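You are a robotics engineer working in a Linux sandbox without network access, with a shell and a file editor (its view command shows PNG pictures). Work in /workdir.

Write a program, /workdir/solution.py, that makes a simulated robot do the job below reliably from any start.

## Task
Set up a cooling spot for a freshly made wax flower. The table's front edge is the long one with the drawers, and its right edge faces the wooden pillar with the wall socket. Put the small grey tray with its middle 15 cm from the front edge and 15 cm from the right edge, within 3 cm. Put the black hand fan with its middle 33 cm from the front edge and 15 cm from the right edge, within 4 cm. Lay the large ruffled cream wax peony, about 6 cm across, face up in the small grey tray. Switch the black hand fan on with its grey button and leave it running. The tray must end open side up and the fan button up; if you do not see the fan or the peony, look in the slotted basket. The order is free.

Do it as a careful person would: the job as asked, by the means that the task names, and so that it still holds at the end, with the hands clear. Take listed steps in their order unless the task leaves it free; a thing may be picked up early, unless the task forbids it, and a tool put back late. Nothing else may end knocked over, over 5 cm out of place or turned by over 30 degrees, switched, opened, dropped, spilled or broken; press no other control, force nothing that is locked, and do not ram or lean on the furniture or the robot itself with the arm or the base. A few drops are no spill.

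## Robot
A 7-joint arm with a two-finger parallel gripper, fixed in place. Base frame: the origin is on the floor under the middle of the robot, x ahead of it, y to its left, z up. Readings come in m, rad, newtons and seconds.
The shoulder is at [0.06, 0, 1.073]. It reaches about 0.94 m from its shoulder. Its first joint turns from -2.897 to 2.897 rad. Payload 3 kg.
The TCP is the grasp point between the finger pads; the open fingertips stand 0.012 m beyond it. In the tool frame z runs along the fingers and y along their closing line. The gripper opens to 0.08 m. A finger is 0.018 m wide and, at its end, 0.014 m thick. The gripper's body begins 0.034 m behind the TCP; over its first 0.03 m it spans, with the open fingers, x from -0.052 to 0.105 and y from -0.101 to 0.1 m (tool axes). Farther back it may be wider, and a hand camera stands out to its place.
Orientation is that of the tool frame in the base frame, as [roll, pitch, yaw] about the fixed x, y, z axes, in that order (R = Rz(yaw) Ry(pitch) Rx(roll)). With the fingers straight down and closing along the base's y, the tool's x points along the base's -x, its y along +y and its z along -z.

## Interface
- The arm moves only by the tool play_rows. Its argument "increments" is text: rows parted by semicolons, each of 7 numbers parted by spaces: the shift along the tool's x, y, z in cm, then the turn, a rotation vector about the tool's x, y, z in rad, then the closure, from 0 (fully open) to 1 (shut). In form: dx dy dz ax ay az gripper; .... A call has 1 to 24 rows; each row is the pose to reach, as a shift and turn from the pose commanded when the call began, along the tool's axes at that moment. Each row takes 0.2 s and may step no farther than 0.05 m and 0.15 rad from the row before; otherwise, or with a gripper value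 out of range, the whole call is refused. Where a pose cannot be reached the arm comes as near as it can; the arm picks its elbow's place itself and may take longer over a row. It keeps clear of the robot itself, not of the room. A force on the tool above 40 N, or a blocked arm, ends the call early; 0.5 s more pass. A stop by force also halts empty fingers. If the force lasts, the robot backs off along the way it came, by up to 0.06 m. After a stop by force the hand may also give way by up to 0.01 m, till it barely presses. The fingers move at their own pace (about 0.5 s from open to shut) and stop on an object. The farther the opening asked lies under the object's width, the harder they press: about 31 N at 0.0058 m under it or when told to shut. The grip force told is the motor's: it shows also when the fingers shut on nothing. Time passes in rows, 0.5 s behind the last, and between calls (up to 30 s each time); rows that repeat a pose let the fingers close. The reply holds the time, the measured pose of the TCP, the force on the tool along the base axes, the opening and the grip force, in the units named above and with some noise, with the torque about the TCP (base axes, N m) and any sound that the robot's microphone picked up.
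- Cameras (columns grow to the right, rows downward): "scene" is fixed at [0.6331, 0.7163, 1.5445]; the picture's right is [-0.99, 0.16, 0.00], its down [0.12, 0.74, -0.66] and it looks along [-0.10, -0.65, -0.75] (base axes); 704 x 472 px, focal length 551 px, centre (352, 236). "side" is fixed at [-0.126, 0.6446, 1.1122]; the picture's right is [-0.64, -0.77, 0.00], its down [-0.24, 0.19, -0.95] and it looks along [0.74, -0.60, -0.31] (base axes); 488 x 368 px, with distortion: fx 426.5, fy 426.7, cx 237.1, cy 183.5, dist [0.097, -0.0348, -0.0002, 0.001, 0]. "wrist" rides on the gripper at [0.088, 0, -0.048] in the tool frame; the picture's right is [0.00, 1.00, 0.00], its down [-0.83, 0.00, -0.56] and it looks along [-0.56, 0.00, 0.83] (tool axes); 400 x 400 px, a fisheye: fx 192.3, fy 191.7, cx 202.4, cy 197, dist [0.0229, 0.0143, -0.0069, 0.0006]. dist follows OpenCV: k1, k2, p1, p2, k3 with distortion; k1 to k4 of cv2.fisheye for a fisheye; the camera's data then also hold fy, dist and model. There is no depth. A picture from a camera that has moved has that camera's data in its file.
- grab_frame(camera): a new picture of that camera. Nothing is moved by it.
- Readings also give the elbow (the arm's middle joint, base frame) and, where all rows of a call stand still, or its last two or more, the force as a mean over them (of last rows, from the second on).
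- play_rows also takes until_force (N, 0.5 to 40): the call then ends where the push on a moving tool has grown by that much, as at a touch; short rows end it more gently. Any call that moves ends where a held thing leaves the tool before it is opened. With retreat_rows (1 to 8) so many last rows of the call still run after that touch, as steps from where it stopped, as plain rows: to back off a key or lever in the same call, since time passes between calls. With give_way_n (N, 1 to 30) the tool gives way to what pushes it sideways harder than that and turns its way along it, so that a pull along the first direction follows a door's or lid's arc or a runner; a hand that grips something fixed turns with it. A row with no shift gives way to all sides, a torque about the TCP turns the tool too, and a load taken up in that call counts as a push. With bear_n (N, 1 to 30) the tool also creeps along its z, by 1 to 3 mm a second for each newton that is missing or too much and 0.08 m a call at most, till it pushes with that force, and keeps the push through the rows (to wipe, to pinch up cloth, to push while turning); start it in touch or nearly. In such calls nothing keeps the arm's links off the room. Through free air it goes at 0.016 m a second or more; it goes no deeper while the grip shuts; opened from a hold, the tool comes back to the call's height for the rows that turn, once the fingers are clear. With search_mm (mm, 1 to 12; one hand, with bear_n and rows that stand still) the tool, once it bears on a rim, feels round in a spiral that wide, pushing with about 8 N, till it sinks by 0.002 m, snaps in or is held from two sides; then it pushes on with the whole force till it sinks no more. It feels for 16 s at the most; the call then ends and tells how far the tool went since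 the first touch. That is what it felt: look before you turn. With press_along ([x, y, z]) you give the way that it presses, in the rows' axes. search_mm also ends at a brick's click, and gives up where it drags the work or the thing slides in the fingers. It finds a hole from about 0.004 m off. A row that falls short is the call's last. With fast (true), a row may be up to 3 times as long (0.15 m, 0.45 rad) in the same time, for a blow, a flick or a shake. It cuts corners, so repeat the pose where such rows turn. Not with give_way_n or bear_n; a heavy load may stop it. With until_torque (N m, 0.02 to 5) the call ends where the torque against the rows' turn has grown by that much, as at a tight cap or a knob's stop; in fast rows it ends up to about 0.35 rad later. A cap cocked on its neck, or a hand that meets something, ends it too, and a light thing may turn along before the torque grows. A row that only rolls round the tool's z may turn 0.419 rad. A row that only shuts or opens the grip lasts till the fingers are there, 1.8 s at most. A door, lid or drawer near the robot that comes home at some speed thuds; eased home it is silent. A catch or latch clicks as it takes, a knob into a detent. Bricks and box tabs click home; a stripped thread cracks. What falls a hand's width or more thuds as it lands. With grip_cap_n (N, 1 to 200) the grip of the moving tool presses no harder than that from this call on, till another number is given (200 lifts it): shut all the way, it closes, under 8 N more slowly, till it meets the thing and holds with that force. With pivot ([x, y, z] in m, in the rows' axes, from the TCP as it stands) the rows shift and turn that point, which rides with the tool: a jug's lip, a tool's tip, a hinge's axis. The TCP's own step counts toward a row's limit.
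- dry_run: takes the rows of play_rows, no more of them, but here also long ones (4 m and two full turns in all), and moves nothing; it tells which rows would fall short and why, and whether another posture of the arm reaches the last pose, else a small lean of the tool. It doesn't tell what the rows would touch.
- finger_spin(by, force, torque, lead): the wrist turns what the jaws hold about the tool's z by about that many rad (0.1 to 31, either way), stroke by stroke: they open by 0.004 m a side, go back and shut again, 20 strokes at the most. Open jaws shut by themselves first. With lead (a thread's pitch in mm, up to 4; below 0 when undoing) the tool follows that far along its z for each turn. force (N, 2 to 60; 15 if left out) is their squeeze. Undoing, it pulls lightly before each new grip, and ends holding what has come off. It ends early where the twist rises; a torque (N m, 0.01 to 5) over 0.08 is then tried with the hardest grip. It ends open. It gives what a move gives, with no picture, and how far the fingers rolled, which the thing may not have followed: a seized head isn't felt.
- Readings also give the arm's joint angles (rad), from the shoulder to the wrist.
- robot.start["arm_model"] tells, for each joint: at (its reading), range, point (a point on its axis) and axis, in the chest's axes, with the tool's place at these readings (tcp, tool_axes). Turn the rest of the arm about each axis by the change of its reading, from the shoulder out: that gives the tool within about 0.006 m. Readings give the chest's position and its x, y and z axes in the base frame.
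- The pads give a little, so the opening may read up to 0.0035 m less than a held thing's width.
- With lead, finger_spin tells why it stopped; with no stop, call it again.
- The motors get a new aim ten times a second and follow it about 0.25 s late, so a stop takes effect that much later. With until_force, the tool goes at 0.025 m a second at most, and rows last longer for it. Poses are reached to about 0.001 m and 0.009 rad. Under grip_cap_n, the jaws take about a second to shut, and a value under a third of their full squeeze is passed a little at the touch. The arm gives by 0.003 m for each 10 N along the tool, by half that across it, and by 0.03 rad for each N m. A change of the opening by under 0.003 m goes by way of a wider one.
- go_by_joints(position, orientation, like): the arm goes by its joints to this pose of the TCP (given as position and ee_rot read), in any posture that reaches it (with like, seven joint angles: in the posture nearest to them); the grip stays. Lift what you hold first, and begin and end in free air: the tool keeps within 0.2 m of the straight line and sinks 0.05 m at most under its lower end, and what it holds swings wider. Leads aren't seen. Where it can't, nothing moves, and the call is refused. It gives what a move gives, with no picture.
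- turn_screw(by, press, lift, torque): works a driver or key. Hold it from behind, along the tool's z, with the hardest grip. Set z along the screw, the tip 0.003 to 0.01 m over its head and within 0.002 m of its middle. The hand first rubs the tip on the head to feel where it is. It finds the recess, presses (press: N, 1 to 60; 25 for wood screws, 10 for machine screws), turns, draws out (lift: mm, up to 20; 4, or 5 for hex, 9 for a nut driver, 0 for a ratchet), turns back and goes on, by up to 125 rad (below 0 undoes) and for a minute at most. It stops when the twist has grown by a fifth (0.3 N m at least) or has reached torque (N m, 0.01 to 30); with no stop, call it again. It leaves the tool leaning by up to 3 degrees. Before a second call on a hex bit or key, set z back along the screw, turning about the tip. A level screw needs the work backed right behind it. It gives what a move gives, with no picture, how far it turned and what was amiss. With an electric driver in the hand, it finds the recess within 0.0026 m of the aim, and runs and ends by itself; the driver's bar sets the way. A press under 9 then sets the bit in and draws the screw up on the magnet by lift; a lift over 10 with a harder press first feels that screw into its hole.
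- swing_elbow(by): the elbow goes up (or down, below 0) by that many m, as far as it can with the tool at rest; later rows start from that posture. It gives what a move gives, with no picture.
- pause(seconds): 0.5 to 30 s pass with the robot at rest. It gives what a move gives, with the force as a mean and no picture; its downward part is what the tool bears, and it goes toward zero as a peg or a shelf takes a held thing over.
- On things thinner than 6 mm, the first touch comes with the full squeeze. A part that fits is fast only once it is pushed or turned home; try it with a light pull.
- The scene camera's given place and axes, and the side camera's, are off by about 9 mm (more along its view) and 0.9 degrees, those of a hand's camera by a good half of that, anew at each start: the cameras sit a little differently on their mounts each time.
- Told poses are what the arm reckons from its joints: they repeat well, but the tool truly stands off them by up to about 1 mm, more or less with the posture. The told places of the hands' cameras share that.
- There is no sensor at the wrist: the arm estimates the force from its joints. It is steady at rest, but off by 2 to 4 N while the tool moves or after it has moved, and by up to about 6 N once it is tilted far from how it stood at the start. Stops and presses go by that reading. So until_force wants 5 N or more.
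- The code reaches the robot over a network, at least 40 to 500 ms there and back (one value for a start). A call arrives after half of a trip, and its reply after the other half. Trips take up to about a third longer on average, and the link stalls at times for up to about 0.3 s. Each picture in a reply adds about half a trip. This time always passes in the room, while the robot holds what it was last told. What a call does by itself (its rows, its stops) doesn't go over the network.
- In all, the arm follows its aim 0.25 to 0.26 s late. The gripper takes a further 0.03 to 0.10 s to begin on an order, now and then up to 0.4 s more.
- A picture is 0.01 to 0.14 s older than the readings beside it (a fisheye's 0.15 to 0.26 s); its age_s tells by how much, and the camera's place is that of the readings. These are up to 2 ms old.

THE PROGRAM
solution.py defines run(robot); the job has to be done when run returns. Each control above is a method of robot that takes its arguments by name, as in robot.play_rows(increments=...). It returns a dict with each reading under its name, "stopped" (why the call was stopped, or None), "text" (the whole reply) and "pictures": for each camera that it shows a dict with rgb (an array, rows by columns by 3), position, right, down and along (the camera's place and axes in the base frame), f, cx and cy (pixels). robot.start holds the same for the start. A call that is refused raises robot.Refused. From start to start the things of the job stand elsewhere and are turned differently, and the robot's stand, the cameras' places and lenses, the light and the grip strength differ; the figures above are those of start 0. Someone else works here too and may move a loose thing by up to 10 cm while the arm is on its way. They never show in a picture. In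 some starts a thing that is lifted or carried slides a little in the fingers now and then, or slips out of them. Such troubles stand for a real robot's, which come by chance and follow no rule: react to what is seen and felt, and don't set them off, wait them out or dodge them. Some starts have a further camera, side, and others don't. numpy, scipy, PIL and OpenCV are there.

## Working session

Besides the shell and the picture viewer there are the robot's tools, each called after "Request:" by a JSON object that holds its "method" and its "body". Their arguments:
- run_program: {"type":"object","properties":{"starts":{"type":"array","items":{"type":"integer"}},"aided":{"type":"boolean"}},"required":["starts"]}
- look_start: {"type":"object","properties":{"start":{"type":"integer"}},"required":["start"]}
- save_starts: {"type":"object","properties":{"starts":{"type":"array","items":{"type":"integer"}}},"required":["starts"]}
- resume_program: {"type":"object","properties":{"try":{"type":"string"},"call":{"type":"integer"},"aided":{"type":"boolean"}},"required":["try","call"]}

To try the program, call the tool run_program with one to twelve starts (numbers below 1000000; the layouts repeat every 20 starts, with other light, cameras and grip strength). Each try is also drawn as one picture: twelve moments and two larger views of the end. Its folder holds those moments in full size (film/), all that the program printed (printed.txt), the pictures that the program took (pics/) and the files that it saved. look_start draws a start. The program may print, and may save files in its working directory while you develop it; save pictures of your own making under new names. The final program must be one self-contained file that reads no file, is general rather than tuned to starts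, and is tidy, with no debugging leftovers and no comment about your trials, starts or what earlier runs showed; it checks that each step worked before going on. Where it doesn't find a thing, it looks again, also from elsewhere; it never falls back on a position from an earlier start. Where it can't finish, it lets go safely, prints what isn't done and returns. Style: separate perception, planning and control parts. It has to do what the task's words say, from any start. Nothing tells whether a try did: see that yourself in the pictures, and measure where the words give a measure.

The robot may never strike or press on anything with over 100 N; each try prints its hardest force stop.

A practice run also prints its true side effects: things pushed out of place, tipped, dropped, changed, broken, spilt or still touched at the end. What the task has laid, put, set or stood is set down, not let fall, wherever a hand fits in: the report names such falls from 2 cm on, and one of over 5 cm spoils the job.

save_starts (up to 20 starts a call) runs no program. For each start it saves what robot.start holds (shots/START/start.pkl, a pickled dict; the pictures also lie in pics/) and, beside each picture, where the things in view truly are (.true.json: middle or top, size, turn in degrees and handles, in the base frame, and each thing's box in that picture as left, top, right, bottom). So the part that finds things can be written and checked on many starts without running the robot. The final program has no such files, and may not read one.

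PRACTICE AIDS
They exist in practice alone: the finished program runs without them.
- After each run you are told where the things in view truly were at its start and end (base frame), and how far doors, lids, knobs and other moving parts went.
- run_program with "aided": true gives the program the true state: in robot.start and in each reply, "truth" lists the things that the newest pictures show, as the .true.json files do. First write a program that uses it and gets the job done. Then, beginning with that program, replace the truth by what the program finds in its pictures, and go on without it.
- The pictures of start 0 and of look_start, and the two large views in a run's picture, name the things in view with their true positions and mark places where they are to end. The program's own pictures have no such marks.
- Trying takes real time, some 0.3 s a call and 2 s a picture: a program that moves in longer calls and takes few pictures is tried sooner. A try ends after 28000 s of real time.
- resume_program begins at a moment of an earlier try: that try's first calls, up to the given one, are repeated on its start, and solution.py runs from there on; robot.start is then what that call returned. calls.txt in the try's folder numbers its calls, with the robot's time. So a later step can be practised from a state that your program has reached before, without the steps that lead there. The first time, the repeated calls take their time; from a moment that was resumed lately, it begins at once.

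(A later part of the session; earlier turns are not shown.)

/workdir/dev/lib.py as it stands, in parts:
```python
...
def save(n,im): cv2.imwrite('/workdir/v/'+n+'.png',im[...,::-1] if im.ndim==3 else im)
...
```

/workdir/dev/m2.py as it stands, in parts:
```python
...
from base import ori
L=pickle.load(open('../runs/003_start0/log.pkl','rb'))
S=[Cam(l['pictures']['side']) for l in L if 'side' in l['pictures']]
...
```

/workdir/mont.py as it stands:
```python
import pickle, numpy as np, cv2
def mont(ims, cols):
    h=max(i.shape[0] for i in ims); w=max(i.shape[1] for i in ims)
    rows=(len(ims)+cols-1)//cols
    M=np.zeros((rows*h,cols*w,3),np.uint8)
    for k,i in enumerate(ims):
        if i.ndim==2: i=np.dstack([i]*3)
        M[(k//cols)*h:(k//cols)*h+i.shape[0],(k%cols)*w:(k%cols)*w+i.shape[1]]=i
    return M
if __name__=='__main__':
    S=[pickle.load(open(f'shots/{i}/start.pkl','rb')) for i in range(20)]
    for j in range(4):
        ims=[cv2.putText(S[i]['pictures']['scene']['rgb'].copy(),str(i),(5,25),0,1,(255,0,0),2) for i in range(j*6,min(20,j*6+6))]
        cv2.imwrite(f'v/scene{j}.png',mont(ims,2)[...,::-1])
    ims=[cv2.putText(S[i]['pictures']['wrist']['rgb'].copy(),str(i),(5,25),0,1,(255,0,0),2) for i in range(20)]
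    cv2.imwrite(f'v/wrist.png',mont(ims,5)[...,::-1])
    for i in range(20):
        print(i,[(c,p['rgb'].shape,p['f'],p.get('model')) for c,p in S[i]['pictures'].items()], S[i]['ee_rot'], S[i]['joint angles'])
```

View /workdir/v/a.png

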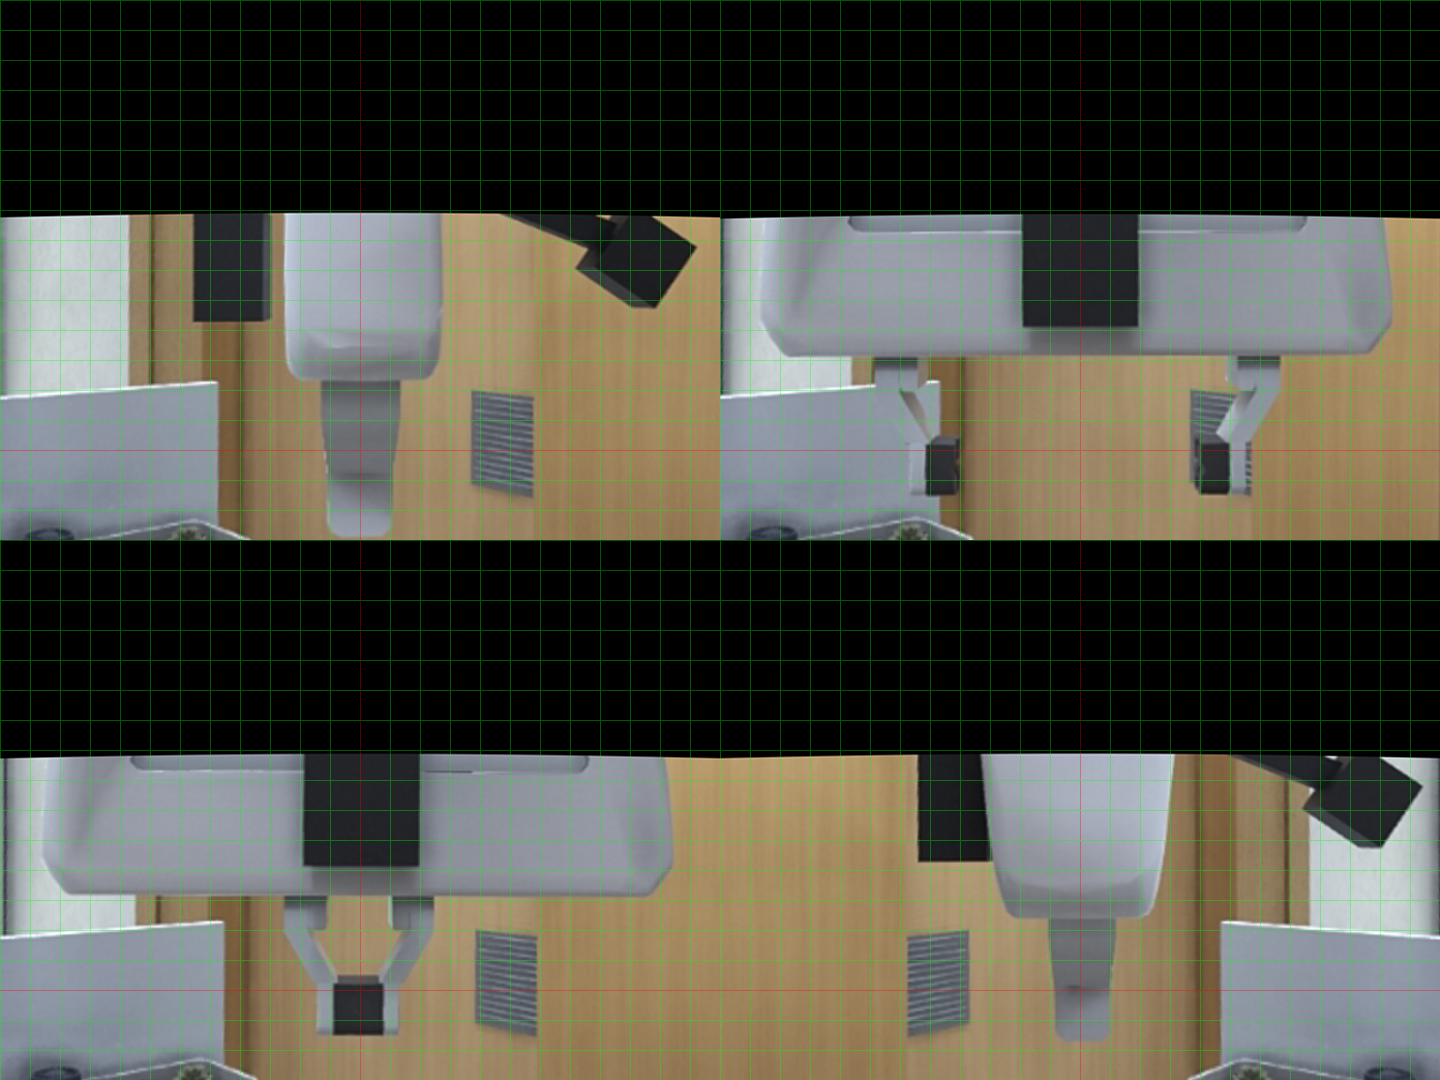

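```bash
cd /workdir; cat > dev/base.py <<'E'
import numpy as np, pickle, time
from scipy.spatial.transform import Rotation as Rot
np.set_printoptions(precision=4,suppress=True,linewidth=160)
def pose(r): return np.array(r['position']), Rot.from_euler('xyz', r['ee_rot']).as_matrix()
DOWN=np.diag([-1.,1,-1]); UP=np.array([0,0,1.])
def ori(yaw, tilt=0, tdir=0):
    y,t,d=np.radians([yaw,tilt,tdir])
    return Rot.from_rotvec(t*np.array([np.sin(d),-np.cos(d),0])).as_matrix()@Rot.from_euler('z',y).as_matrix()@DOWN
class A:
    def __init__(s,robot):
        s.r=robot; s.last=robot.start; s.g=1-s.last['finger_gap']/0.08; s.log=[]; s.T={}; s.up(s.last)
        if s.last['grasp_force']>3: s.g=1
        s.g=float(np.clip(s.g,0,1))
    def up(s,r):
        for t in r.get('truth',[]):
            if 'centre' in t or t['name']=='white desk top': s.T[t['name']]=t
    def gap(s,w,**kw):
        s.g=1-w/0.08
        s.last=s.r.play_rows(increments=';'.join(['0 0 0 0 0 0 %.4f'%s.g]*4),**kw); s.say('gap')
    def say(s,n):
        l=s.last; print(n,l['stopped'],*[l[k] for k in ('position','ee_rot','force','finger_gap','grasp_force','joint angles')],{k:v for k,v in l.items() if k not in ['stopped', 'text', 'time_s', 'position', 'ee_rot', 'force', 'torque', 'finger_gap', 'grasp_force', 'joint angles', 'elbow', "joints allow a turn about the tool's z of", 'chest position', 'chest axes', 'truth', 'pictures']})
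    def move(s,p,R,step=0.04,hold=0,**kw):
        for _ in range(5):
            p0,R0=pose(s.last)
            d=R0.T@(np.array(p)-p0); w=Rot.from_matrix(R0.T@R).as_rotvec()
            n=int(max(np.linalg.norm(d)/step,np.linalg.norm(w)/0.13))+1
            rows=[' '.join('%.4f'%v for v in [*(d*100*min(k,n)/n),*(w*min(k,n)/n),s.g]) for k in range(1,min(n+hold,24)+1)]
            s.last=s.r.play_rows(increments=';'.join(rows),**kw)
            if n<=24 or s.last['stopped']: break
        s.say(np.array(p))
    def snap(s,*cams):
        for c in cams:
            r=s.r.grab_frame(camera=c); r['pose']=pose(s.last); s.log.append(r); s.up(r)
    def show(s,*names):
        for n in names: print('   T',s.T.get(n))
    def done(s): pickle.dump(s.log,open('log.pkl','wb'))
E
cat dev/base.py - > solution.py <<'E'
def run(robot):
    a=A(robot)
    R=ori(0,27)
    a.move([0.6,0.25,1.0],R)
    a.gap(0.07); a.gap(0.07)
    g=np.array([0.811,0.291,0.849])
    a.move(g+[-0.03,0,0.06],R); a.snap('wrist')
    a.move(g+[0,0,0.03],R,0.02); a.snap('wrist')
    a.move(g,R,0.004,until_force=6); a.snap('wrist')
    a.gap(0); a.snap('wrist','side'); a.show('black hand fan')
    a.move(g+[-0.005,0,0.04],R,0.01); a.snap('wrist','side'); a.show('black hand fan')
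    q=g+[0.61-0.801,0.21-0.242,0]
    a.move(q+[0,0,0.04],R,0.03); a.snap('side'); a.show('black hand fan')
    a.move(q+[0,0,-0.035],R,0.02)
    a.move(q+[0,0,-0.055],R,0.0015,until_force=5); a.snap('wrist'); a.show('black hand fan')
    a.gap(0.08)
    a.move(q+[0,0,0.03],R,0.02); a.snap('wrist'); a.show('black hand fan','black hand fan button')
    b=np.array(a.T['black hand fan button']['handles'][0])
    R=ori(77)
    a.g=1
    a.move(b+[0,0,0.08],R); a.snap('wrist')
    a.move(b+[0,0,0.02],R,0.02); a.snap('wrist')
    a.move(b+[0,0,0.004],R,0.001,until_force=7); a.snap('wrist'); a.show('black hand fan button','black hand fan rotor')
    a.move(b+[0,0,0.08],R,0.02); a.snap('wrist'); a.show('black hand fan button','black hand fan rotor'); a.snap('wrist'); a.show('black hand fan button','black hand fan rotor')
    a.last=robot.pause(seconds=1); a.say('pause')
    a.done()
E
```

```text
(no output)
```

Request:
{"method": "run_program", "body": {"starts": [0], "aided": true}}

```text
start 0: the program ran to its end; ended at 37 s after 33 calls; force stops 0; side effects: none; picture: runs/004_start0/film.png
truly, at the start (base frame, m): small weighing tray middle [0.515, 0.376, 0.766], turned -109.0 degrees; white desk top top [0.49, 0.25, 0.76], turned -90.0 degrees; black hand fan middle [0.801, 0.242, 0.831], turned -103.0 degrees; large wax peony middle [0.799, 0.129, 0.826], turned -70.0 degrees; small weighing tray top [0.515, 0.376, 0.763], turned -109.0 degrees; black hand fan button middle [0.802, 0.247, 0.829], slid to -0.0 (shut 0.0, open 0.002)
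truly, at the end (base frame, m): small weighing tray middle [0.515, 0.376, 0.766], turned -109.0 degrees; white desk top top [0.49, 0.25, 0.76], turned -90.0 degrees; black hand fan middle [0.61, 0.211, 0.783], turned -104.0 degrees; large wax peony middle [0.799, 0.129, 0.826], turned -70.0 degrees; small weighing tray top [0.515, 0.376, 0.763], turned -109.0 degrees; black hand fan button middle [0.611, 0.216, 0.781], slid to -0.0 (shut 0.0, open 0.002); black hand fan rotor middle [0.622, 0.26, 0.796], turned to 76911.7 degrees (shut 0.0, open 360.0); blue hand fan button middle [0.762, 0.237, 0.808], slid to -0.0 (shut 0.0, open 0.002); blue hand fan middle [0.761, 0.246, 0.792], turned -87.0 degrees; blue hand fan rotor middle [0.759, 0.285, 0.803], turned to 0.0 degrees (shut 0.0, open 360.0); stick box middle [0.76, 0.173, 0.775], turned -90.0 degrees; small five-petal silicone mould middle [0.76, 0.142, 0.798], turned -90.0 degrees; slotted basket middle [0.781, 0.212, 0.795], turned -90.0 degrees; seven-petal silicone mould middle [0.634, 0.398, 0.771], turned -75.0 degrees; wick box middle [0.812, 0.239, 0.786], turned -90.0 degrees; wick tab box middle [0.812, 0.129, 0.788], turned -90.0 degrees
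truly, parts that move: black hand fan button slides from 0 (shut) to 2 (open) mm: -0 at the start, -0 to 1.1 on the way, -0 at the end; blue hand fan button slides from 0 (shut) to 2 (open) mm: -0 at the start, -0 to -0 on the way, -0 at the end; blue hand fan rotor turns from 0 (shut) to 360 (open) degrees: 0 at the start, 0 to 0 on the way, 0 at the end; black hand fan rotor turns from 0 (shut) to 360 (open) degrees: 0 at the start, 0 to 76911.7 on the way, 76911.7 at the end; scale power button slides from 0 (shut) to 2 (open) mm: -0 at the start, -0 to -0 on the way, -0 at the end
6, 0.055, 0.047], 'yaw': -104.0, 'tilt': 0, 'foot_top_z': [0.76, 0.807]}
   T {'name': 'black hand fan button', 'centre': [0.611, 0.216, 0.781], 'handles': [[0.611, 0.216, 0.782]], 'moves': 'slides', 'axis': [0.0, 0.0, -1.0], 'now': -0.0, 'shut_open': [0.0, 0.002]}
[0.611 0.216 0.862] None [0.6109, 0.2168, 0.8618] [3.14, 0.0, -1.798] [-0.4, 0.4, 0.5] 0.0 22.5 [-0.464, 0.653, 0.874, 2.021, -0.705, 0.799, -0.513] {}
[0.611 0.216 0.802] None [0.6113, 0.2168, 0.802] [3.14, 0.0, -1.801] [-0.5, -0.8, -0.3] 0.0 23.5 [-0.375, 0.757, 0.756, 1.995, -0.799, 0.716, -0.456] {}
[0.611 0.216 0.786] stopped in row 14: the force on the tool changed by as much as was asked; the commanded pose now lies on the row's line, as far along as the tool got [0.6114, 0.216, 0.7936] [3.14, 0.0, -1.801] [-0.7, 0.3, 1.7] 0.0 23.0 [-0.382, 0.785, 0.759, 1.986, -0.834, 0.716, -0.436] {'heard': 'click', 'stopped in row 14': "the force on the tool changed by as much as was asked; the commanded pose now lies on the row's line, as far along as the tool got"}
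   T {'name': 'black hand fan button', 'centre': [0.611, 0.216, 0.78], 'handles': [[0.611, 0.216, 0.781]], 'moves': 'slides', 'axis': [0.0, 0.0, -1.0], 'now': 0.0011, 'shut_open': [0.0, 0.002]}
   T {'name': 'black hand fan rotor', 'centre': [0.622, 0.26, 0.796], 'moves': 'turns', 'axis': [0.0, 0.0, 1.0], 'pivot': [0.622, 0.26, 0.796], 'now': 8770.9, 'shut_open': [0.0, 360.0]}
[0.611 0.216 0.862] None [0.6103, 0.2159, 0.8614] [3.14, 0.0, -1.793] [-0.3, 0.5, 1.3] 0.0 23.0 [-0.468, 0.653, 0.876, 2.026, -0.709, 0.798, -0.517] {}
   T {'name': 'black hand fan button', 'centre': [0.611, 0.216, 0.781], 'handles': [[0.611, 0.216, 0.782]], 'moves': 'slides', 'axis': [0.0, 0.0, -1.0], 'now': -0.0, 'shut_open': [0.0, 0.002]}
   T {'name': 'black hand fan rotor', 'centre': [0.622, 0.26, 0.796], 'moves': 'turns', 'axis': [0.0, 0.0, 1.0], 'pivot': [0.622, 0.26, 0.796], 'now': 40890.8, 'shut_open': [0.0, 360.0]}
   T {'name': 'black hand fan button', 'centre': [0.611, 0.216, 0.781], 'handles': [[0.611, 0.216, 0.782]], 'moves': 'slides', 'axis': [0.0, 0.0, -1.0], 'now': -0.0, 'shut_open': [0.0, 0.002]}
   T {'name': 'black hand fan rotor', 'centre': [0.622, 0.26, 0.796], 'moves': 'turns', 'axis': [0.0, 0.0, 1.0], 'pivot': [0.622, 0.26, 0.796], 'now': 44436.9, 'shut_open': [0.0, 360.0]}
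pause None [0.6105, 0.216, 0.8614] [3.14, 0.0, -1.793] [-0.8, 0.1, 0.1] 0.0 22.6 [-0.468, 0.653, 0.874, 2.025, -0.709, 0.798, -0.517] {'mean force': [-0.95, 0.33, 0.19]}
```

```bash
cd /workdir; head -19 runs/004_start0/printed.txt | cut -c1-260; cat > dev/vw.py <<'E'
from lib import *
import glob
d=glob.glob('/workdir/runs/%s_*'%sys.argv[1])[0]
L=pickle.load(open(d+'/log.pkl','rb'))
W=[list(l['pictures'].values())[0]['rgb'] for l in L]
idx=eval(sys.argv[2]) if len(sys.argv)>2 else range(len(W))
k=float(sys.argv[3]) if len(sys.argv)>3 else 1
save('a',mont([cv2.putText(cv2.resize(W[i][:400,:400],None,fx=k,fy=k,interpolation=cv2.INTER_CUBIC),str(i),(5,25),0,1,(255,0,0),2) for i in idx],int(4/k)))
E
cd dev; python3 vw.py 004
```

```text
[0.6  0.25 1.  ] None [0.6001, 0.2503, 0.9999] [-3.136, 0.464, 3.142] [0.1, -1.0, 1.5] 0.08 0.1 [-0.147, 0.115, 0.579, 2.269, -0.648, 0.424, 0.967] {}
gap None [0.6001, 0.2494, 0.9994] [-3.136, 0.473, 3.142] [2.1, 0.3, 2.2] 0.0699 0.1 [-0.145, 0.113, 0.576, 2.274, -0.665, 0.414, 0.981] {'mean force': [1.83, 0.12, 2.09]}
gap None [0.6001, 0.2494, 0.9994] [-3.136, 0.473, 3.142] [1.9, 0.2, 2.4] 0.0699 0.1 [-0.145, 0.113, 0.576, 2.274, -0.665, 0.414, 0.981] {'mean force': [2.06, 0.04, 2.28]}
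[0.781 0.291 0.909] None [0.7806, 0.2919, 0.9097] [-3.141, 0.468, 3.14] [1.7, -0.1, 2.5] 0.0699 0.1 [0.059, 0.78, 0.414, 1.524, -0.846, 0.572, 0.955] {}
[0.811 0.291 0.879] None [0.8118, 0.2912, 0.8798] [3.14, 0.47, 3.138] [1.8, 0.3, 3.1] 0.0699 0.1 [0.068, 0.927, 0.421, 1.354, -0.871, 0.595, 0.92] {}
[0.811 0.291 0.849] None [0.8106, 0.2916, 0.8478] [3.14, 0.47, -3.135] [1.6, 0.5, 3.0] 0.0699 0.1 [0.086, 0.976, 0.389, 1.34, -0.892, 0.552, 0.937] {}
gap None [0.8106, 0.2915, 0.8481] [3.138, 0.473, -3.138] [2.6, 0.1, 3.9] 0.0531 31.2 [0.087, 0.974, 0.387, 1.344, -0.895, 0.545, 0.942] {'mean force': [2.01, 0.31, 3.44]}
   T {'name': 'black hand fan', 'centre': [0.801, 0.243, 0.831], 'size': [0.156, 0.055, 0.047], 'yaw': -103.0, 'tilt': 0, 'foot_top_z': [0.808, 0.855]}
[0.806 0.291 0.889] None [0.8053, 0.2912, 0.8884] [-3.138, 0.473, 3.14] [2.2, 0.8, 1.1] 0.0531 30.8 [0.072, 0.887, 0.408, 1.396, -0.862, 0.588, 0.929] {}
   T {'name': 'black hand fan', 'centre': [0.795, 0.243, 0.873], 'size': [0.156, 0.055, 0.047], 'yaw': -104.0, 'tilt': 0, 'foot_top_z': [0.849, 0.897]}
[0.62  0.259 0.889] None [0.6208, 0.2568, 0.8889] [3.14, 0.473, -3.136] [2.3, -0.1, 0.5] 0.0531 31.0 [0.061, 0.407, 0.323, 2.154, -1.101, 0.304, 1.344] {}
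   T {'name': 'black hand fan', 'centre': [0.611, 0.209, 0.873], 'size': [0.156, 0.055, 0.047], 'yaw': -103.0, 'tilt': 0, 'foot_top_z': [0.849, 0.896]}
[0.62  0.259 0.814] None [0.6198, 0.2605, 0.8149] [3.138, 0.473, 3.137] [1.3, 0.7, 0.8] 0.0531 30.9 [0.152, 0.579, 0.218, 2.059, -1.379, 0.26, 1.625] {}
[0.62  0.259 0.794] stopped in row 12: the force on the tool changed by as much as was asked; the commanded pose now lies on the row's line, as far along as the tool got [0.6201, 0.259, 0.7998] [3.138, 0.471, 3.134] [3.9, -1.2, 2.5] 0.0531 31.3 [0.168, 0.614, 
   T {'name': 'black hand fan', 'centre': [0.61, 0.21, 0.784], 'size': [0.156, 0.055, 0.047], 'yaw': -104.0, 'tilt': 0, 'foot_top_z': [0.76, 0.807]}
gap None [0.6201, 0.259, 0.7998] [3.138, 0.471, 3.134] [3.6, -0.8, 2.5] 0.08 0.0 [0.168, 0.614, 0.195, 2.039, -1.424, 0.25, 1.67] {'mean force': [3.5, -0.85, 2.48]}
[0.62  0.259 0.879] None [0.6199, 0.2587, 0.8792] [-3.135, 0.47, -3.131] [0.0, 0.3, 0.4] 0.08 0.1 [0.072, 0.429, 0.316, 2.142, -1.138, 0.309, 1.377] {}
   T {'name': 'black hand fan', 'centre': [0.61, 0.21, 0.783], 'size': [0.156, 0.055, 0.047], 'yaw': -104.0, 'tilt': 0, 'foot_top_z': [0.76, 0.807]}
   T {'name': 'black hand fan button', 'centre': [0.611, 0.216, 0.781], 'handles': [[0.611, 0.216, 0.782]], 'moves': 'slides', 'axis': [0.0, 0.0, -1.0], 'now': -0.0, 'shut_open': [0.0, 0.002]}
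```

View /workdir/v/a.png

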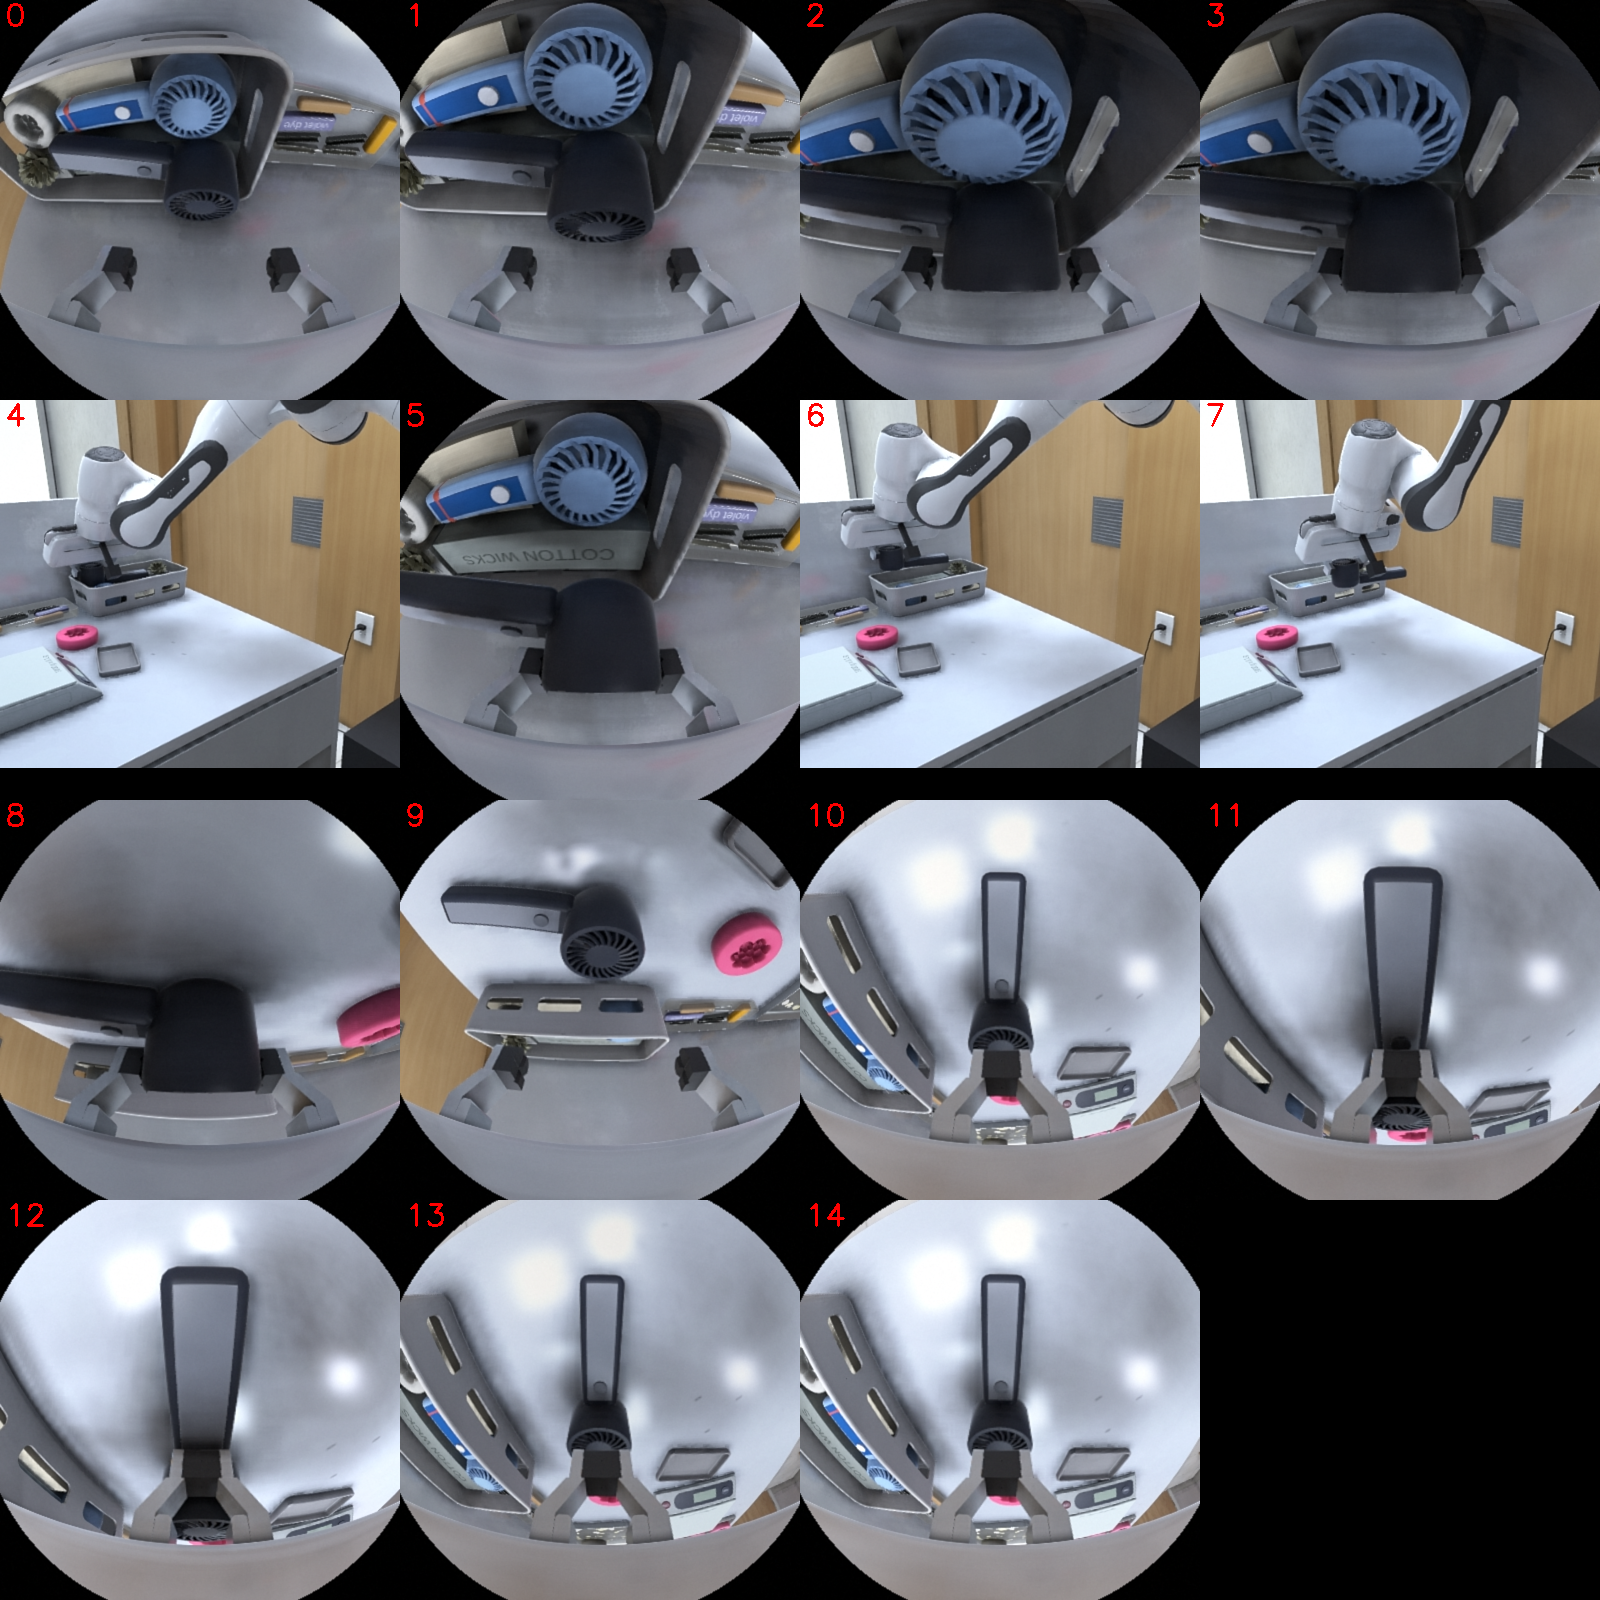

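```bash
cd /workdir; cat dev/base.py - > solution.py <<'E'
CAM=np.array([0.088,0,-0.048])
def run(robot):
    a=A(robot)
    b=np.array([0.611,0.216,0.782]); h=np.array([0.622,0.26,0.807])
    R=ori(77); R2=ori(77,-10,77)
    def look():
        a.move(h+[0,0,0.07]-R@CAM,R); 
        for k in range(3): a.snap('wrist'); print(a.T['black hand fan rotor']['now'])
        a.move(b+[0,0,0.08],R,0.02)
    look()
    a.move(b+[0,0,0.02],R,0.02)
    a.move(b+[0,0,0.004],R,0.001,until_force=7)
    a.move(b+[0,0,0.08],R,0.02)
    robot.pause(seconds=3)
    look()
    # tray
    a.g=0.03
    R=ori(-19); t=np.array([0.515,0.376,0.7745])
    a.move(t+[0,0,0.09],R); a.snap('wrist')
    a.move(t+[0,0,0.02],R)
    a.move(t,R,0.002,until_force=6); a.snap('wrist')
    a.gap(0,grip_cap_n=15); a.gap(0)
    a.move(t+[0,0,0.015],R,0.01); a.snap('wrist'); a.show('small weighing tray')
    q=np.array([0.43,0.21,0.7745]); R=ori(0)
    a.move(q+[0,0,0.015],R,0.03)
    a.move(q+[0,0,-0.003],R,0.0015,until_force=5)
    a.gap(0.08)
    a.move(q+[0,0,0.13],R); a.snap('wrist'); a.show('small weighing tray')
    R=ori(0,12); g=np.array([0.799,0.129,0.846])
    a.g=1-0.066/0.08
    a.move(g+[-0.02,0,0.06],R); a.snap('wrist')
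    a.move(g+[0,0,0.02],R,0.02); a.snap('wrist')
    a.move(g,R,0.002,until_force=6); a.snap('wrist')
    a.gap(0,grip_cap_n=8); a.gap(0); a.snap('wrist'); a.show('large wax peony')
    a.move(g+[0,0,0.025],R,0.005); a.snap('wrist'); a.show('large wax peony')
    a.done()
E
```

```text
(no output)
```

Request:
{"method": "resume_program", "body": {"try": "004_start0", "call": 33, "aided": true}}

```text
start 0: the program ran to its end; ended at 93 s after 39 calls; force stops 0; side effects: none; picture: runs/005_start0/film.png
truly, at the start (base frame, m): small weighing tray middle [0.515, 0.376, 0.766], turned -109.0 degrees; white desk top top [0.49, 0.25, 0.76], turned -90.0 degrees; black hand fan middle [0.801, 0.242, 0.831], turned -103.0 degrees; large wax peony middle [0.799, 0.129, 0.826], turned -70.0 degrees; small weighing tray top [0.515, 0.376, 0.763], turned -109.0 degrees; black hand fan button middle [0.802, 0.247, 0.829], slid to -0.0 (shut 0.0, open 0.002)
truly, at the end (base frame, m): small weighing tray middle [0.43, 0.21, 0.766], turned -90.0 degrees; white desk top top [0.49, 0.25, 0.76], turned -90.0 degrees; black hand fan middle [0.61, 0.211, 0.783], turned -104.0 degrees; large wax peony middle [0.803, 0.135, 0.826], turned -71.0 degrees; small weighing tray top [0.43, 0.21, 0.763], turned -90.0 degrees; wick tab box middle [0.813, 0.131, 0.788], turned -90.0 degrees; small five-petal silicone mould middle [0.76, 0.143, 0.798], turned -90.0 degrees; stick box middle [0.76, 0.174, 0.775], turned -90.0 degrees; slotted basket middle [0.782, 0.213, 0.795], turned -90.0 degrees; blue hand fan button middle [0.762, 0.238, 0.808], slid to -0.0 (shut 0.0, open 0.002); wick box middle [0.812, 0.24, 0.786], turned -90.0 degrees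; blue hand fan middle [0.761, 0.247, 0.792], turned -87.0 degrees; blue hand fan rotor middle [0.759, 0.286, 0.803], turned to -0.0 degrees (shut 0.0, open 360.0); black hand fan rotor middle [0.622, 0.259, 0.796], turned to 322692.7 degrees (shut 0.0, open 360.0); wax dye stick middle [0.793, 0.391, 0.77], turned -82.0 degrees; wick bar middle [0.819, 0.393, 0.767], turned -83.0 degrees
truly, parts that move: black hand fan button slides from 0 (shut) to 2 (open) mm: -0 at the start, -0 to 1.1 on the way, -0 at the end; blue hand fan button slides from 0 (shut) to 2 (open) mm: -0 at the start, -0 to -0 on the way, -0 at the end; blue hand fan rotor turns from 0 (shut) to 360 (open) degrees: 0 at the start, 0 to 0 on the way, -0 at the end; black hand fan rotor turns from 0 (shut) to 360 (open) degrees: 0 at the start, 0 to 322693 on the way, 322693 at the end; scale power button slides from 0 (shut) to 2 (open) mm: -0 at the start, -0 to -0 on the way, -0 at the end; tare button slides from 0 (shut) to 2 (open) mm: -0 at the start, -0 to -0 on the way, -0 at the end; lockable drawer slides from 0 (shut) to 330 (open) mm: 0 at the start, 0 to 0 on the way, 0 at the end
: 'small weighing tray', 'centre': [0.514, 0.377, 0.78], 'size': [0.066, 0.098, 0.012], 'yaw': -109.0, 'tilt': 1, 'foot_top_z': [0.774, 0.786]}
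[0.43   0.21   0.7895] None [0.4306, 0.2096, 0.7891] [3.138, -0.002, -3.14] [1.3, -0.1, 1.8] 0.0655 15.3 [-0.195, 0.375, 0.576, 2.578, -0.688, 0.312, 1.009] {}
[0.43   0.21   0.7715] stopped in row 12: the force on the tool changed by as much as was asked; the commanded pose now lies on the row's line, as far along as the tool got [0.4311, 0.21, 0.7751] [3.138, 0.0, -3.14] [-0.2, -0.4, 0.5] 0.0655 15.5 [-0.14, 0.419, 0.508, 2.557, -0.75, 0.286, 1.058] {'stopped in row 12': "the force on the tool changed by as much as was asked; the commanded pose now lies on the row's line, as far along as the tool got"}
gap None [0.4311, 0.21, 0.7751] [3.136, -0.002, -3.14] [0.5, 0.1, 0.4] 0.0795 0.1 [-0.14, 0.419, 0.508, 2.557, -0.75, 0.288, 1.058] {'mean force': [0.23, -0.38, 0.44]}
[0.43   0.21   0.9045] None [0.4292, 0.2107, 0.9037] [-3.141, 0.002, -3.14] [-0.1, -0.1, -1.4] 0.0795 0.0 [-0.471, -0.106, 1.014, 2.641, 0.168, 0.562, 0.398] {}
   T {'name': 'small weighing tray', 'centre': [0.43, 0.21, 0.766], 'size': [0.066, 0.098, 0.012], 'yaw': -90.0, 'tilt': 0, 'foot_top_z': [0.76, 0.771]}
[0.779 0.129 0.906] None [0.7788, 0.1287, 0.9073] [-3.134, 0.204, 3.14] [0.9, -0.2, 1.4] 0.0658 0.0 [-0.3, 0.745, 0.586, 1.593, -0.614, 0.773, 0.539] {}
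[0.799 0.129 0.866] None [0.7995, 0.128, 0.8656] [-3.141, 0.215, 3.138] [1.1, 0.5, 0.6] 0.0658 0.0 [-0.269, 0.871, 0.562, 1.492, -0.67, 0.745, 0.548] {}
[0.799 0.129 0.846] None [0.7987, 0.1295, 0.8451] [3.14, 0.21, -3.138] [-0.5, -1.2, 1.9] 0.0658 0.1 [-0.255, 0.904, 0.545, 1.484, -0.679, 0.723, 0.55] {}
gap None [0.7997, 0.1289, 0.8514] [-3.14, 0.209, -3.14] [-0.7, -1.9, 10.3] 0.0 24.2 [-0.255, 0.895, 0.545, 1.482, -0.674, 0.733, 0.546] {'mean force': [-0.05, -0.78, 5.67]}
gap None [0.7997, 0.1292, 0.8514] [3.141, 0.211, -3.14] [-0.1, -1.3, 10.1] 0.0 24.1 [-0.255, 0.895, 0.545, 1.48, -0.674, 0.731, 0.546] {'mean force': [-0.43, -1.42, 10.23]}
   T {'name': 'large wax peony', 'centre': [0.803, 0.135, 0.825], 'size': [0.049, 0.049, 0.028], 'yaw': -71.0, 'tilt': 0, 'foot_top_z': [0.811, 0.839]}
[0.799 0.129 0.871] None [0.7977, 0.1294, 0.8651] [3.141, 0.206, -3.138] [1.4, -1.0, 0.7] 0.0 24.1 [-0.262, 0.867, 0.557, 1.494, -0.658, 0.75, 0.538] {}
   T {'name': 'large wax peony', 'centre': [0.803, 0.135, 0.826], 'size': [0.049, 0.049, 0.028], 'yaw': -71.0, 'tilt': 0, 'foot_top_z': [0.811, 0.84]}
```

```bash
cd /workdir; head -19 runs/005_start0/printed.txt | sed 's/the force on the tool changed by as much as was asked; the commanded pose now lies on the row.s line, as far along as the tool got//g' | cut -c1-230;  cd dev; python3 vw.py 005 "[0,1,3,4,6,7,9,10,11,12,13,14]"; python3 - <<'E'
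from lib import *
L=pickle.load(open('../runs/005_start0/log.pkl','rb'))
W=[l['pictures']['wrist']['rgb'].astype(np.float32) for l in L]
ims=[]
for i,j in ((0,1),(1,2),(3,4)):
    ims.append(cv2.resize(np.clip(W[i][:190,100:300]*2.5,0,255).astype(np.uint8),None,fx=2,fy=2))
for i,j in ((0,1),(1,2),(3,4)):
    ims.append(cv2.resize(np.clip(128+(W[i]-W[j])[:190,100:300]*10,0,255).astype(np.uint8),None,fx=2,fy=2))
save('b',mont(ims,3))
E
```

```text
[0.6418 0.3457 0.829 ] None [0.6422, 0.3456, 0.829] [-3.14, -0.002, -1.796] [1.0, -2.0, 0.9] 0.0 23.4 [-0.112, 0.908, 0.778, 1.646, -0.77, 0.922, -0.38] {}
104534.0
108080.1
111626.2
[0.611 0.216 0.862] None [0.6108, 0.2157, 0.8615] [3.141, 0.004, -1.803] [-0.1, 0.5, -1.0] 0.0 23.2 [-0.476, 0.658, 0.883, 2.025, -0.716, 0.799, -0.504] {}
[0.611 0.216 0.802] None [0.6109, 0.216, 0.8019] [-3.138, 0.001, -1.794] [0.3, -0.2, -0.9] 0.0 23.0 [-0.384, 0.761, 0.764, 1.997, -0.815, 0.716, -0.452] {}
[0.611 0.216 0.786] stopped in row 14:  [0.6115, 0.2166, 0.7936] [-3.138, 0.001, -1.794] [0.3, 0.1, 3.9] 0.0 23.2 [-0.37, 0.777, 0.747, 1.99, -0.827, 0.705, -0.445] {'heard': 'click', 'stopped in row 14': ""}
[0.611 0.216 0.862] None [0.6104, 0.2155, 0.8614] [3.136, 0.0, -1.803] [0.2, -0.4, -0.3] 0.0 22.9 [-0.457, 0.646, 0.864, 2.025, -0.691, 0.796, -0.52] {}
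[0.6418 0.3457 0.829 ] None [0.6423, 0.3456, 0.8283] [3.14, -0.005, -1.798] [-1.1, 0.0, 0.2] 0.0 22.8 [-0.103, 0.904, 0.768, 1.641, -0.759, 0.923, -0.386] {}
303481.9
304586.9
305597.0
[0.611 0.216 0.862] None [0.6104, 0.2164, 0.8618] [-3.14, 0.0, -1.796] [1.3, -0.1, 0.8] 0.0 23.0 [-0.464, 0.649, 0.873, 2.026, -0.707, 0.794, -0.513] {}
[0.515  0.376  0.8645] None [0.515, 0.3759, 0.8648] [3.142, 0.001, 2.808] [1.2, -1.7, 0.2] 0.0777 0.0 [0.093, 0.511, 0.609, 2.054, -0.449, 0.707, 1.323] {}
[0.515  0.376  0.7945] None [0.5151, 0.3765, 0.7944] [3.142, 0.001, 2.808] [0.4, -0.9, 0.5] 0.0777 0.0 [0.157, 0.661, 0.522, 2.023, -0.572, 0.604, 1.403] {}
[0.515  0.376  0.7745] None [0.5154, 0.3756, 0.775] [3.136, 0.0, 2.815] [1.3, -0.5, 0.6] 0.0777 0.0 [0.176, 0.702, 0.492, 2.011, -0.597, 0.569, 1.41] {}
gap None [0.5156, 0.3756, 0.7747] [3.136, 0.0, 2.815] [0.9, -0.6, 0.2] 0.0655 15.0 [0.176, 0.703, 0.492, 2.011, -0.597, 0.569, 1.41] {'mean force': [0.72, -0.66, 0.54]}
gap None [0.5156, 0.3757, 0.7747] [3.136, 0.0, 2.815] [0.7, -0.4, 0.0] 0.0655 15.4 [0.176, 0.703, 0.492, 2.011, -0.597, 0.569, 1.41] {'mean force': [0.83, -0.45, 0.15]}
[0.515  0.376  0.7895] None [0.5141, 0.3762, 0.7895] [-3.138, 0.002, 2.807] [1.4, 0.0, 0.0] 0.0655 15.0 [0.169, 0.668, 0.508, 2.019, -0.572, 0.597, 1.407] {}
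```

View /workdir/v/a.png

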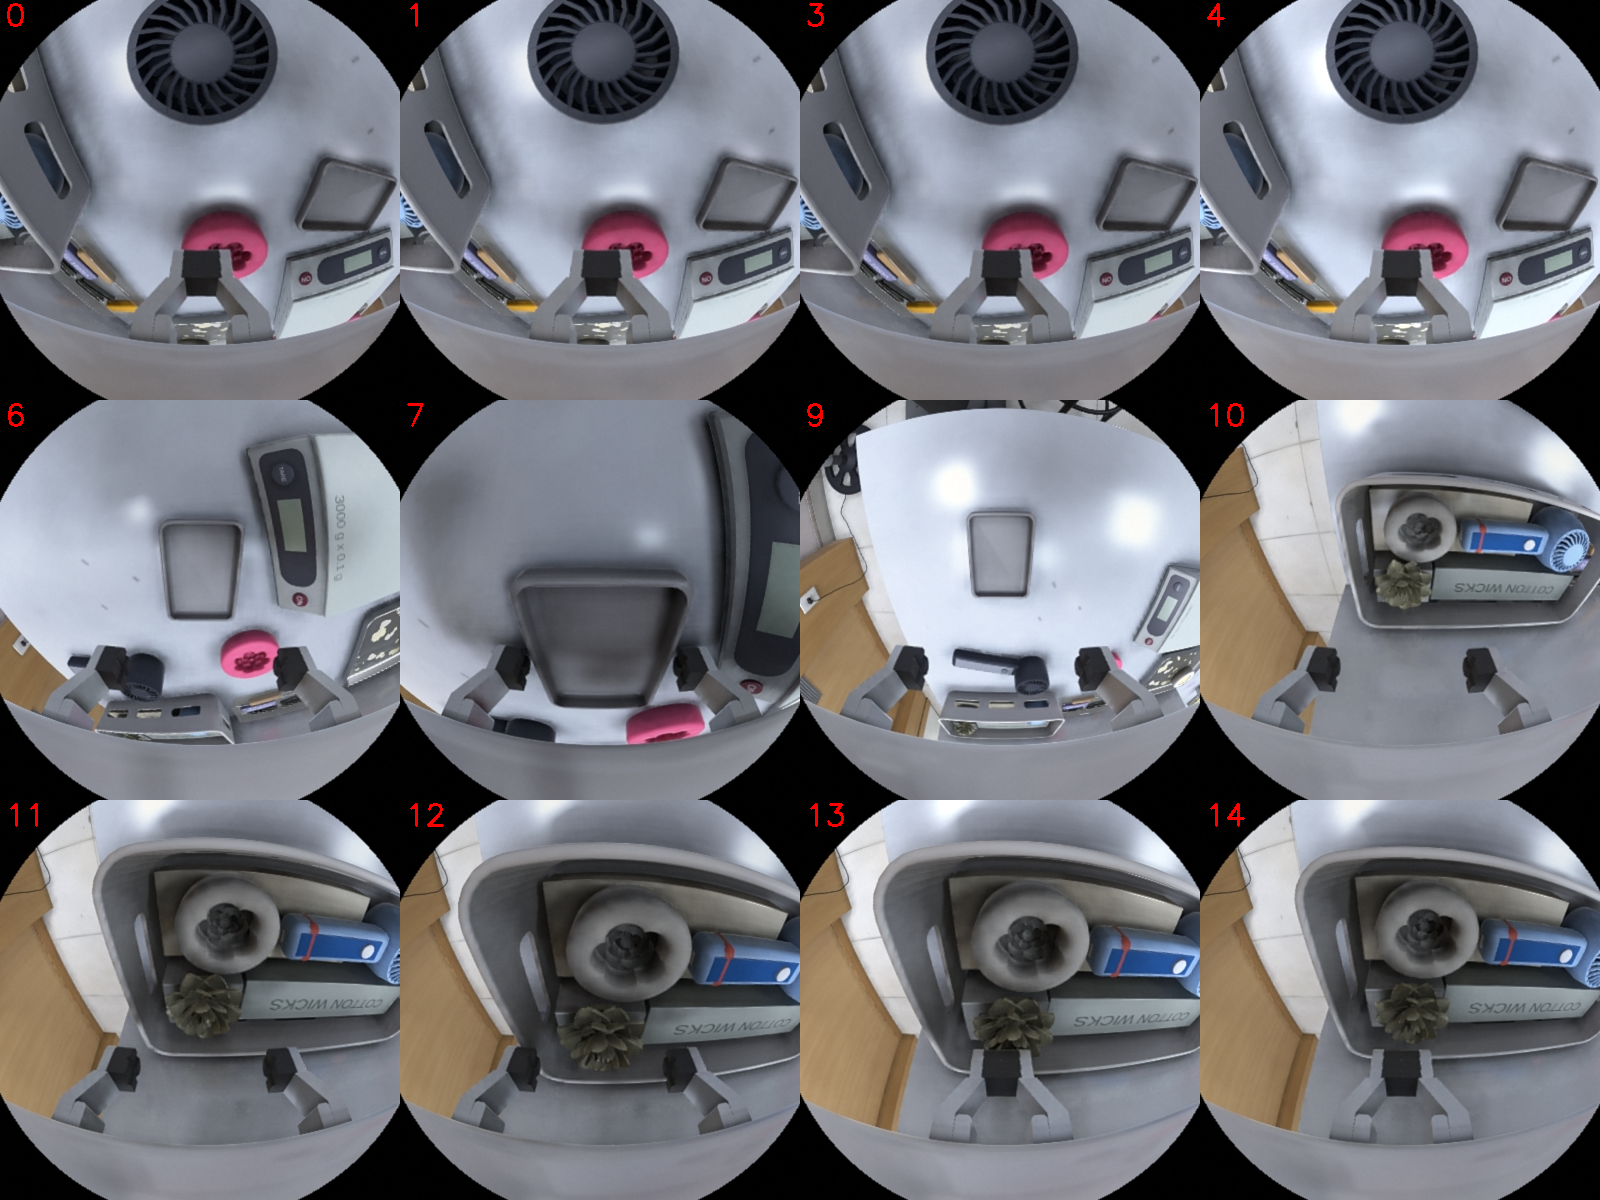

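View /workdir/v/b.png

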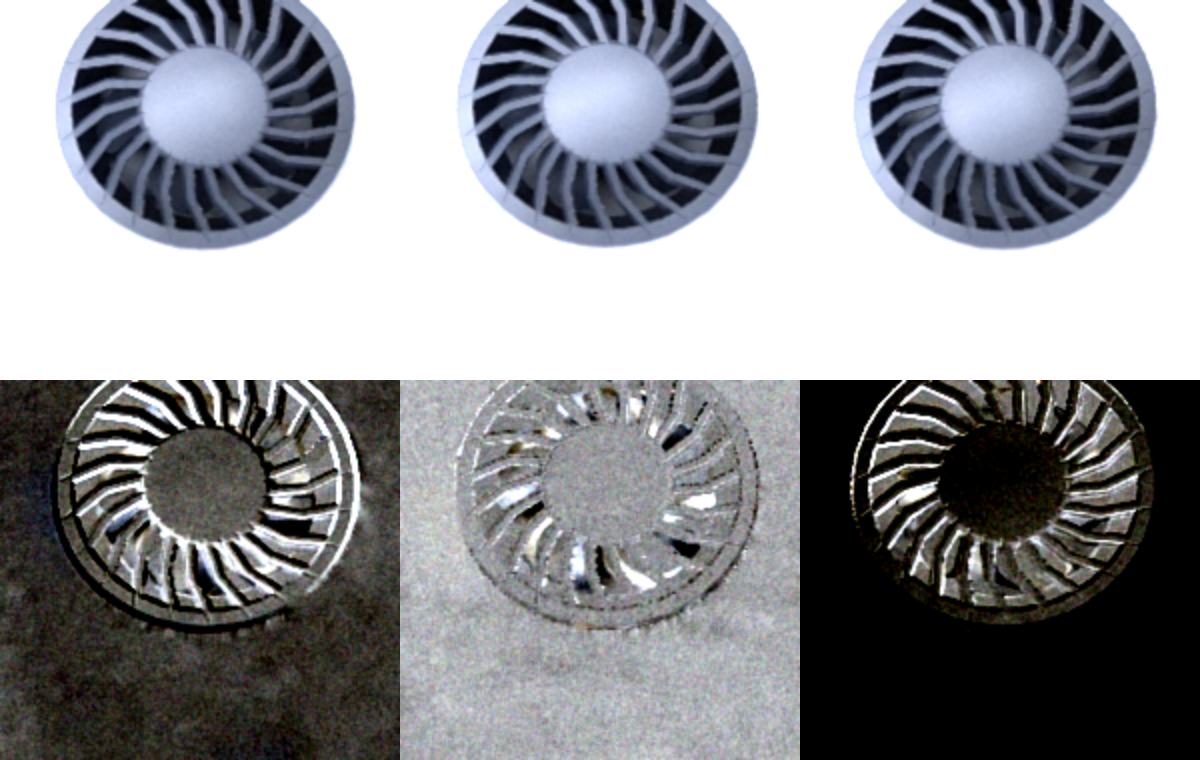

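```bash
cd /workdir; tail -14 runs/005_start0/calls.txt | tr '\n' '|'; sed -i "s/l=s.last; print(n,l\['stopped'\],/l=s.last; print(n,(l['stopped'] or '')[:60],/; s/for k,v in l.items() if k not in/for k,v in l.items() if k[:7]!='stopped' and k not in/; s/('position','ee_rot','force','finger_gap','grasp_force','joint angles')/('position','force','finger_gap','grasp_force')/; s/\['stopped', 'text', 'time_s'/['mean force', 'text', 'time_s'/" dev/base.py; cat dev/base.py - > solution.py <<'E'
def run(robot):
    a=A(robot)
    R=ori(0,15); g=np.array([0.799,0.129,0.8455]); P='large wax peony'
    a.g=1-0.066/0.08
    a.move(g+[-0.02,0,0.06],R)
    a.move(g+[0,0.002,0.015],R,0.02)
    a.move(g+[0,0.002,0],R,0.002,until_force=6)
    a.move(g+[0,0.024,0],R,0.002,until_force=6); a.snap('wrist'); a.show(P)
    a.move(g+[0,0.017,0],R,0.002,until_force=6)
    g=g+[0,0.017,-0.0175]
    a.move(g,R,0.002,until_force=6); a.snap('wrist'); a.show(P)
    a.gap(0,grip_cap_n=12); a.snap('wrist'); a.show(P)
    a.move(g+[0,0,0.035],R,0.005); a.snap('wrist'); a.show(P)
    q=np.array([0.5,0.33,g[2]-0.051])
    a.move(q+[0,0,0.086],R)
    a.move(q+[0,0,0.01],R)
    a.move(q+[0,0,-0.003],R,0.001,until_force=5); a.snap('wrist'); a.show(P)
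    a.gap(0.07); a.snap('wrist'); a.show(P)
    c=np.array(a.T[P]['centre']); R=ori(0)
    for h in (2,6,10,13,16,18,20):
        a.move([c[0],c[1],0.772+h/1000],R,0.005); a.gap(0,grip_cap_n=12); a.snap('wrist'); a.show(P); a.gap(0.07)
        c=np.array(a.T[P]['centre'])
    a.done()
E
```

```text
59 73.7 s play_rows|60 75.1 s play_rows|61 75.2 s grab_frame|62 78.4 s play_rows|63 78.6 s grab_frame|64 80.6 s play_rows|65 80.7 s grab_frame|66 83.4 s play_rows|67 83.5 s grab_frame|68 89.8 s play_rows|69 91.2 s play_rows|70 91.3 s grab_frame|71 92.8 s play_rows|72 93.0 s grab_frame|
```

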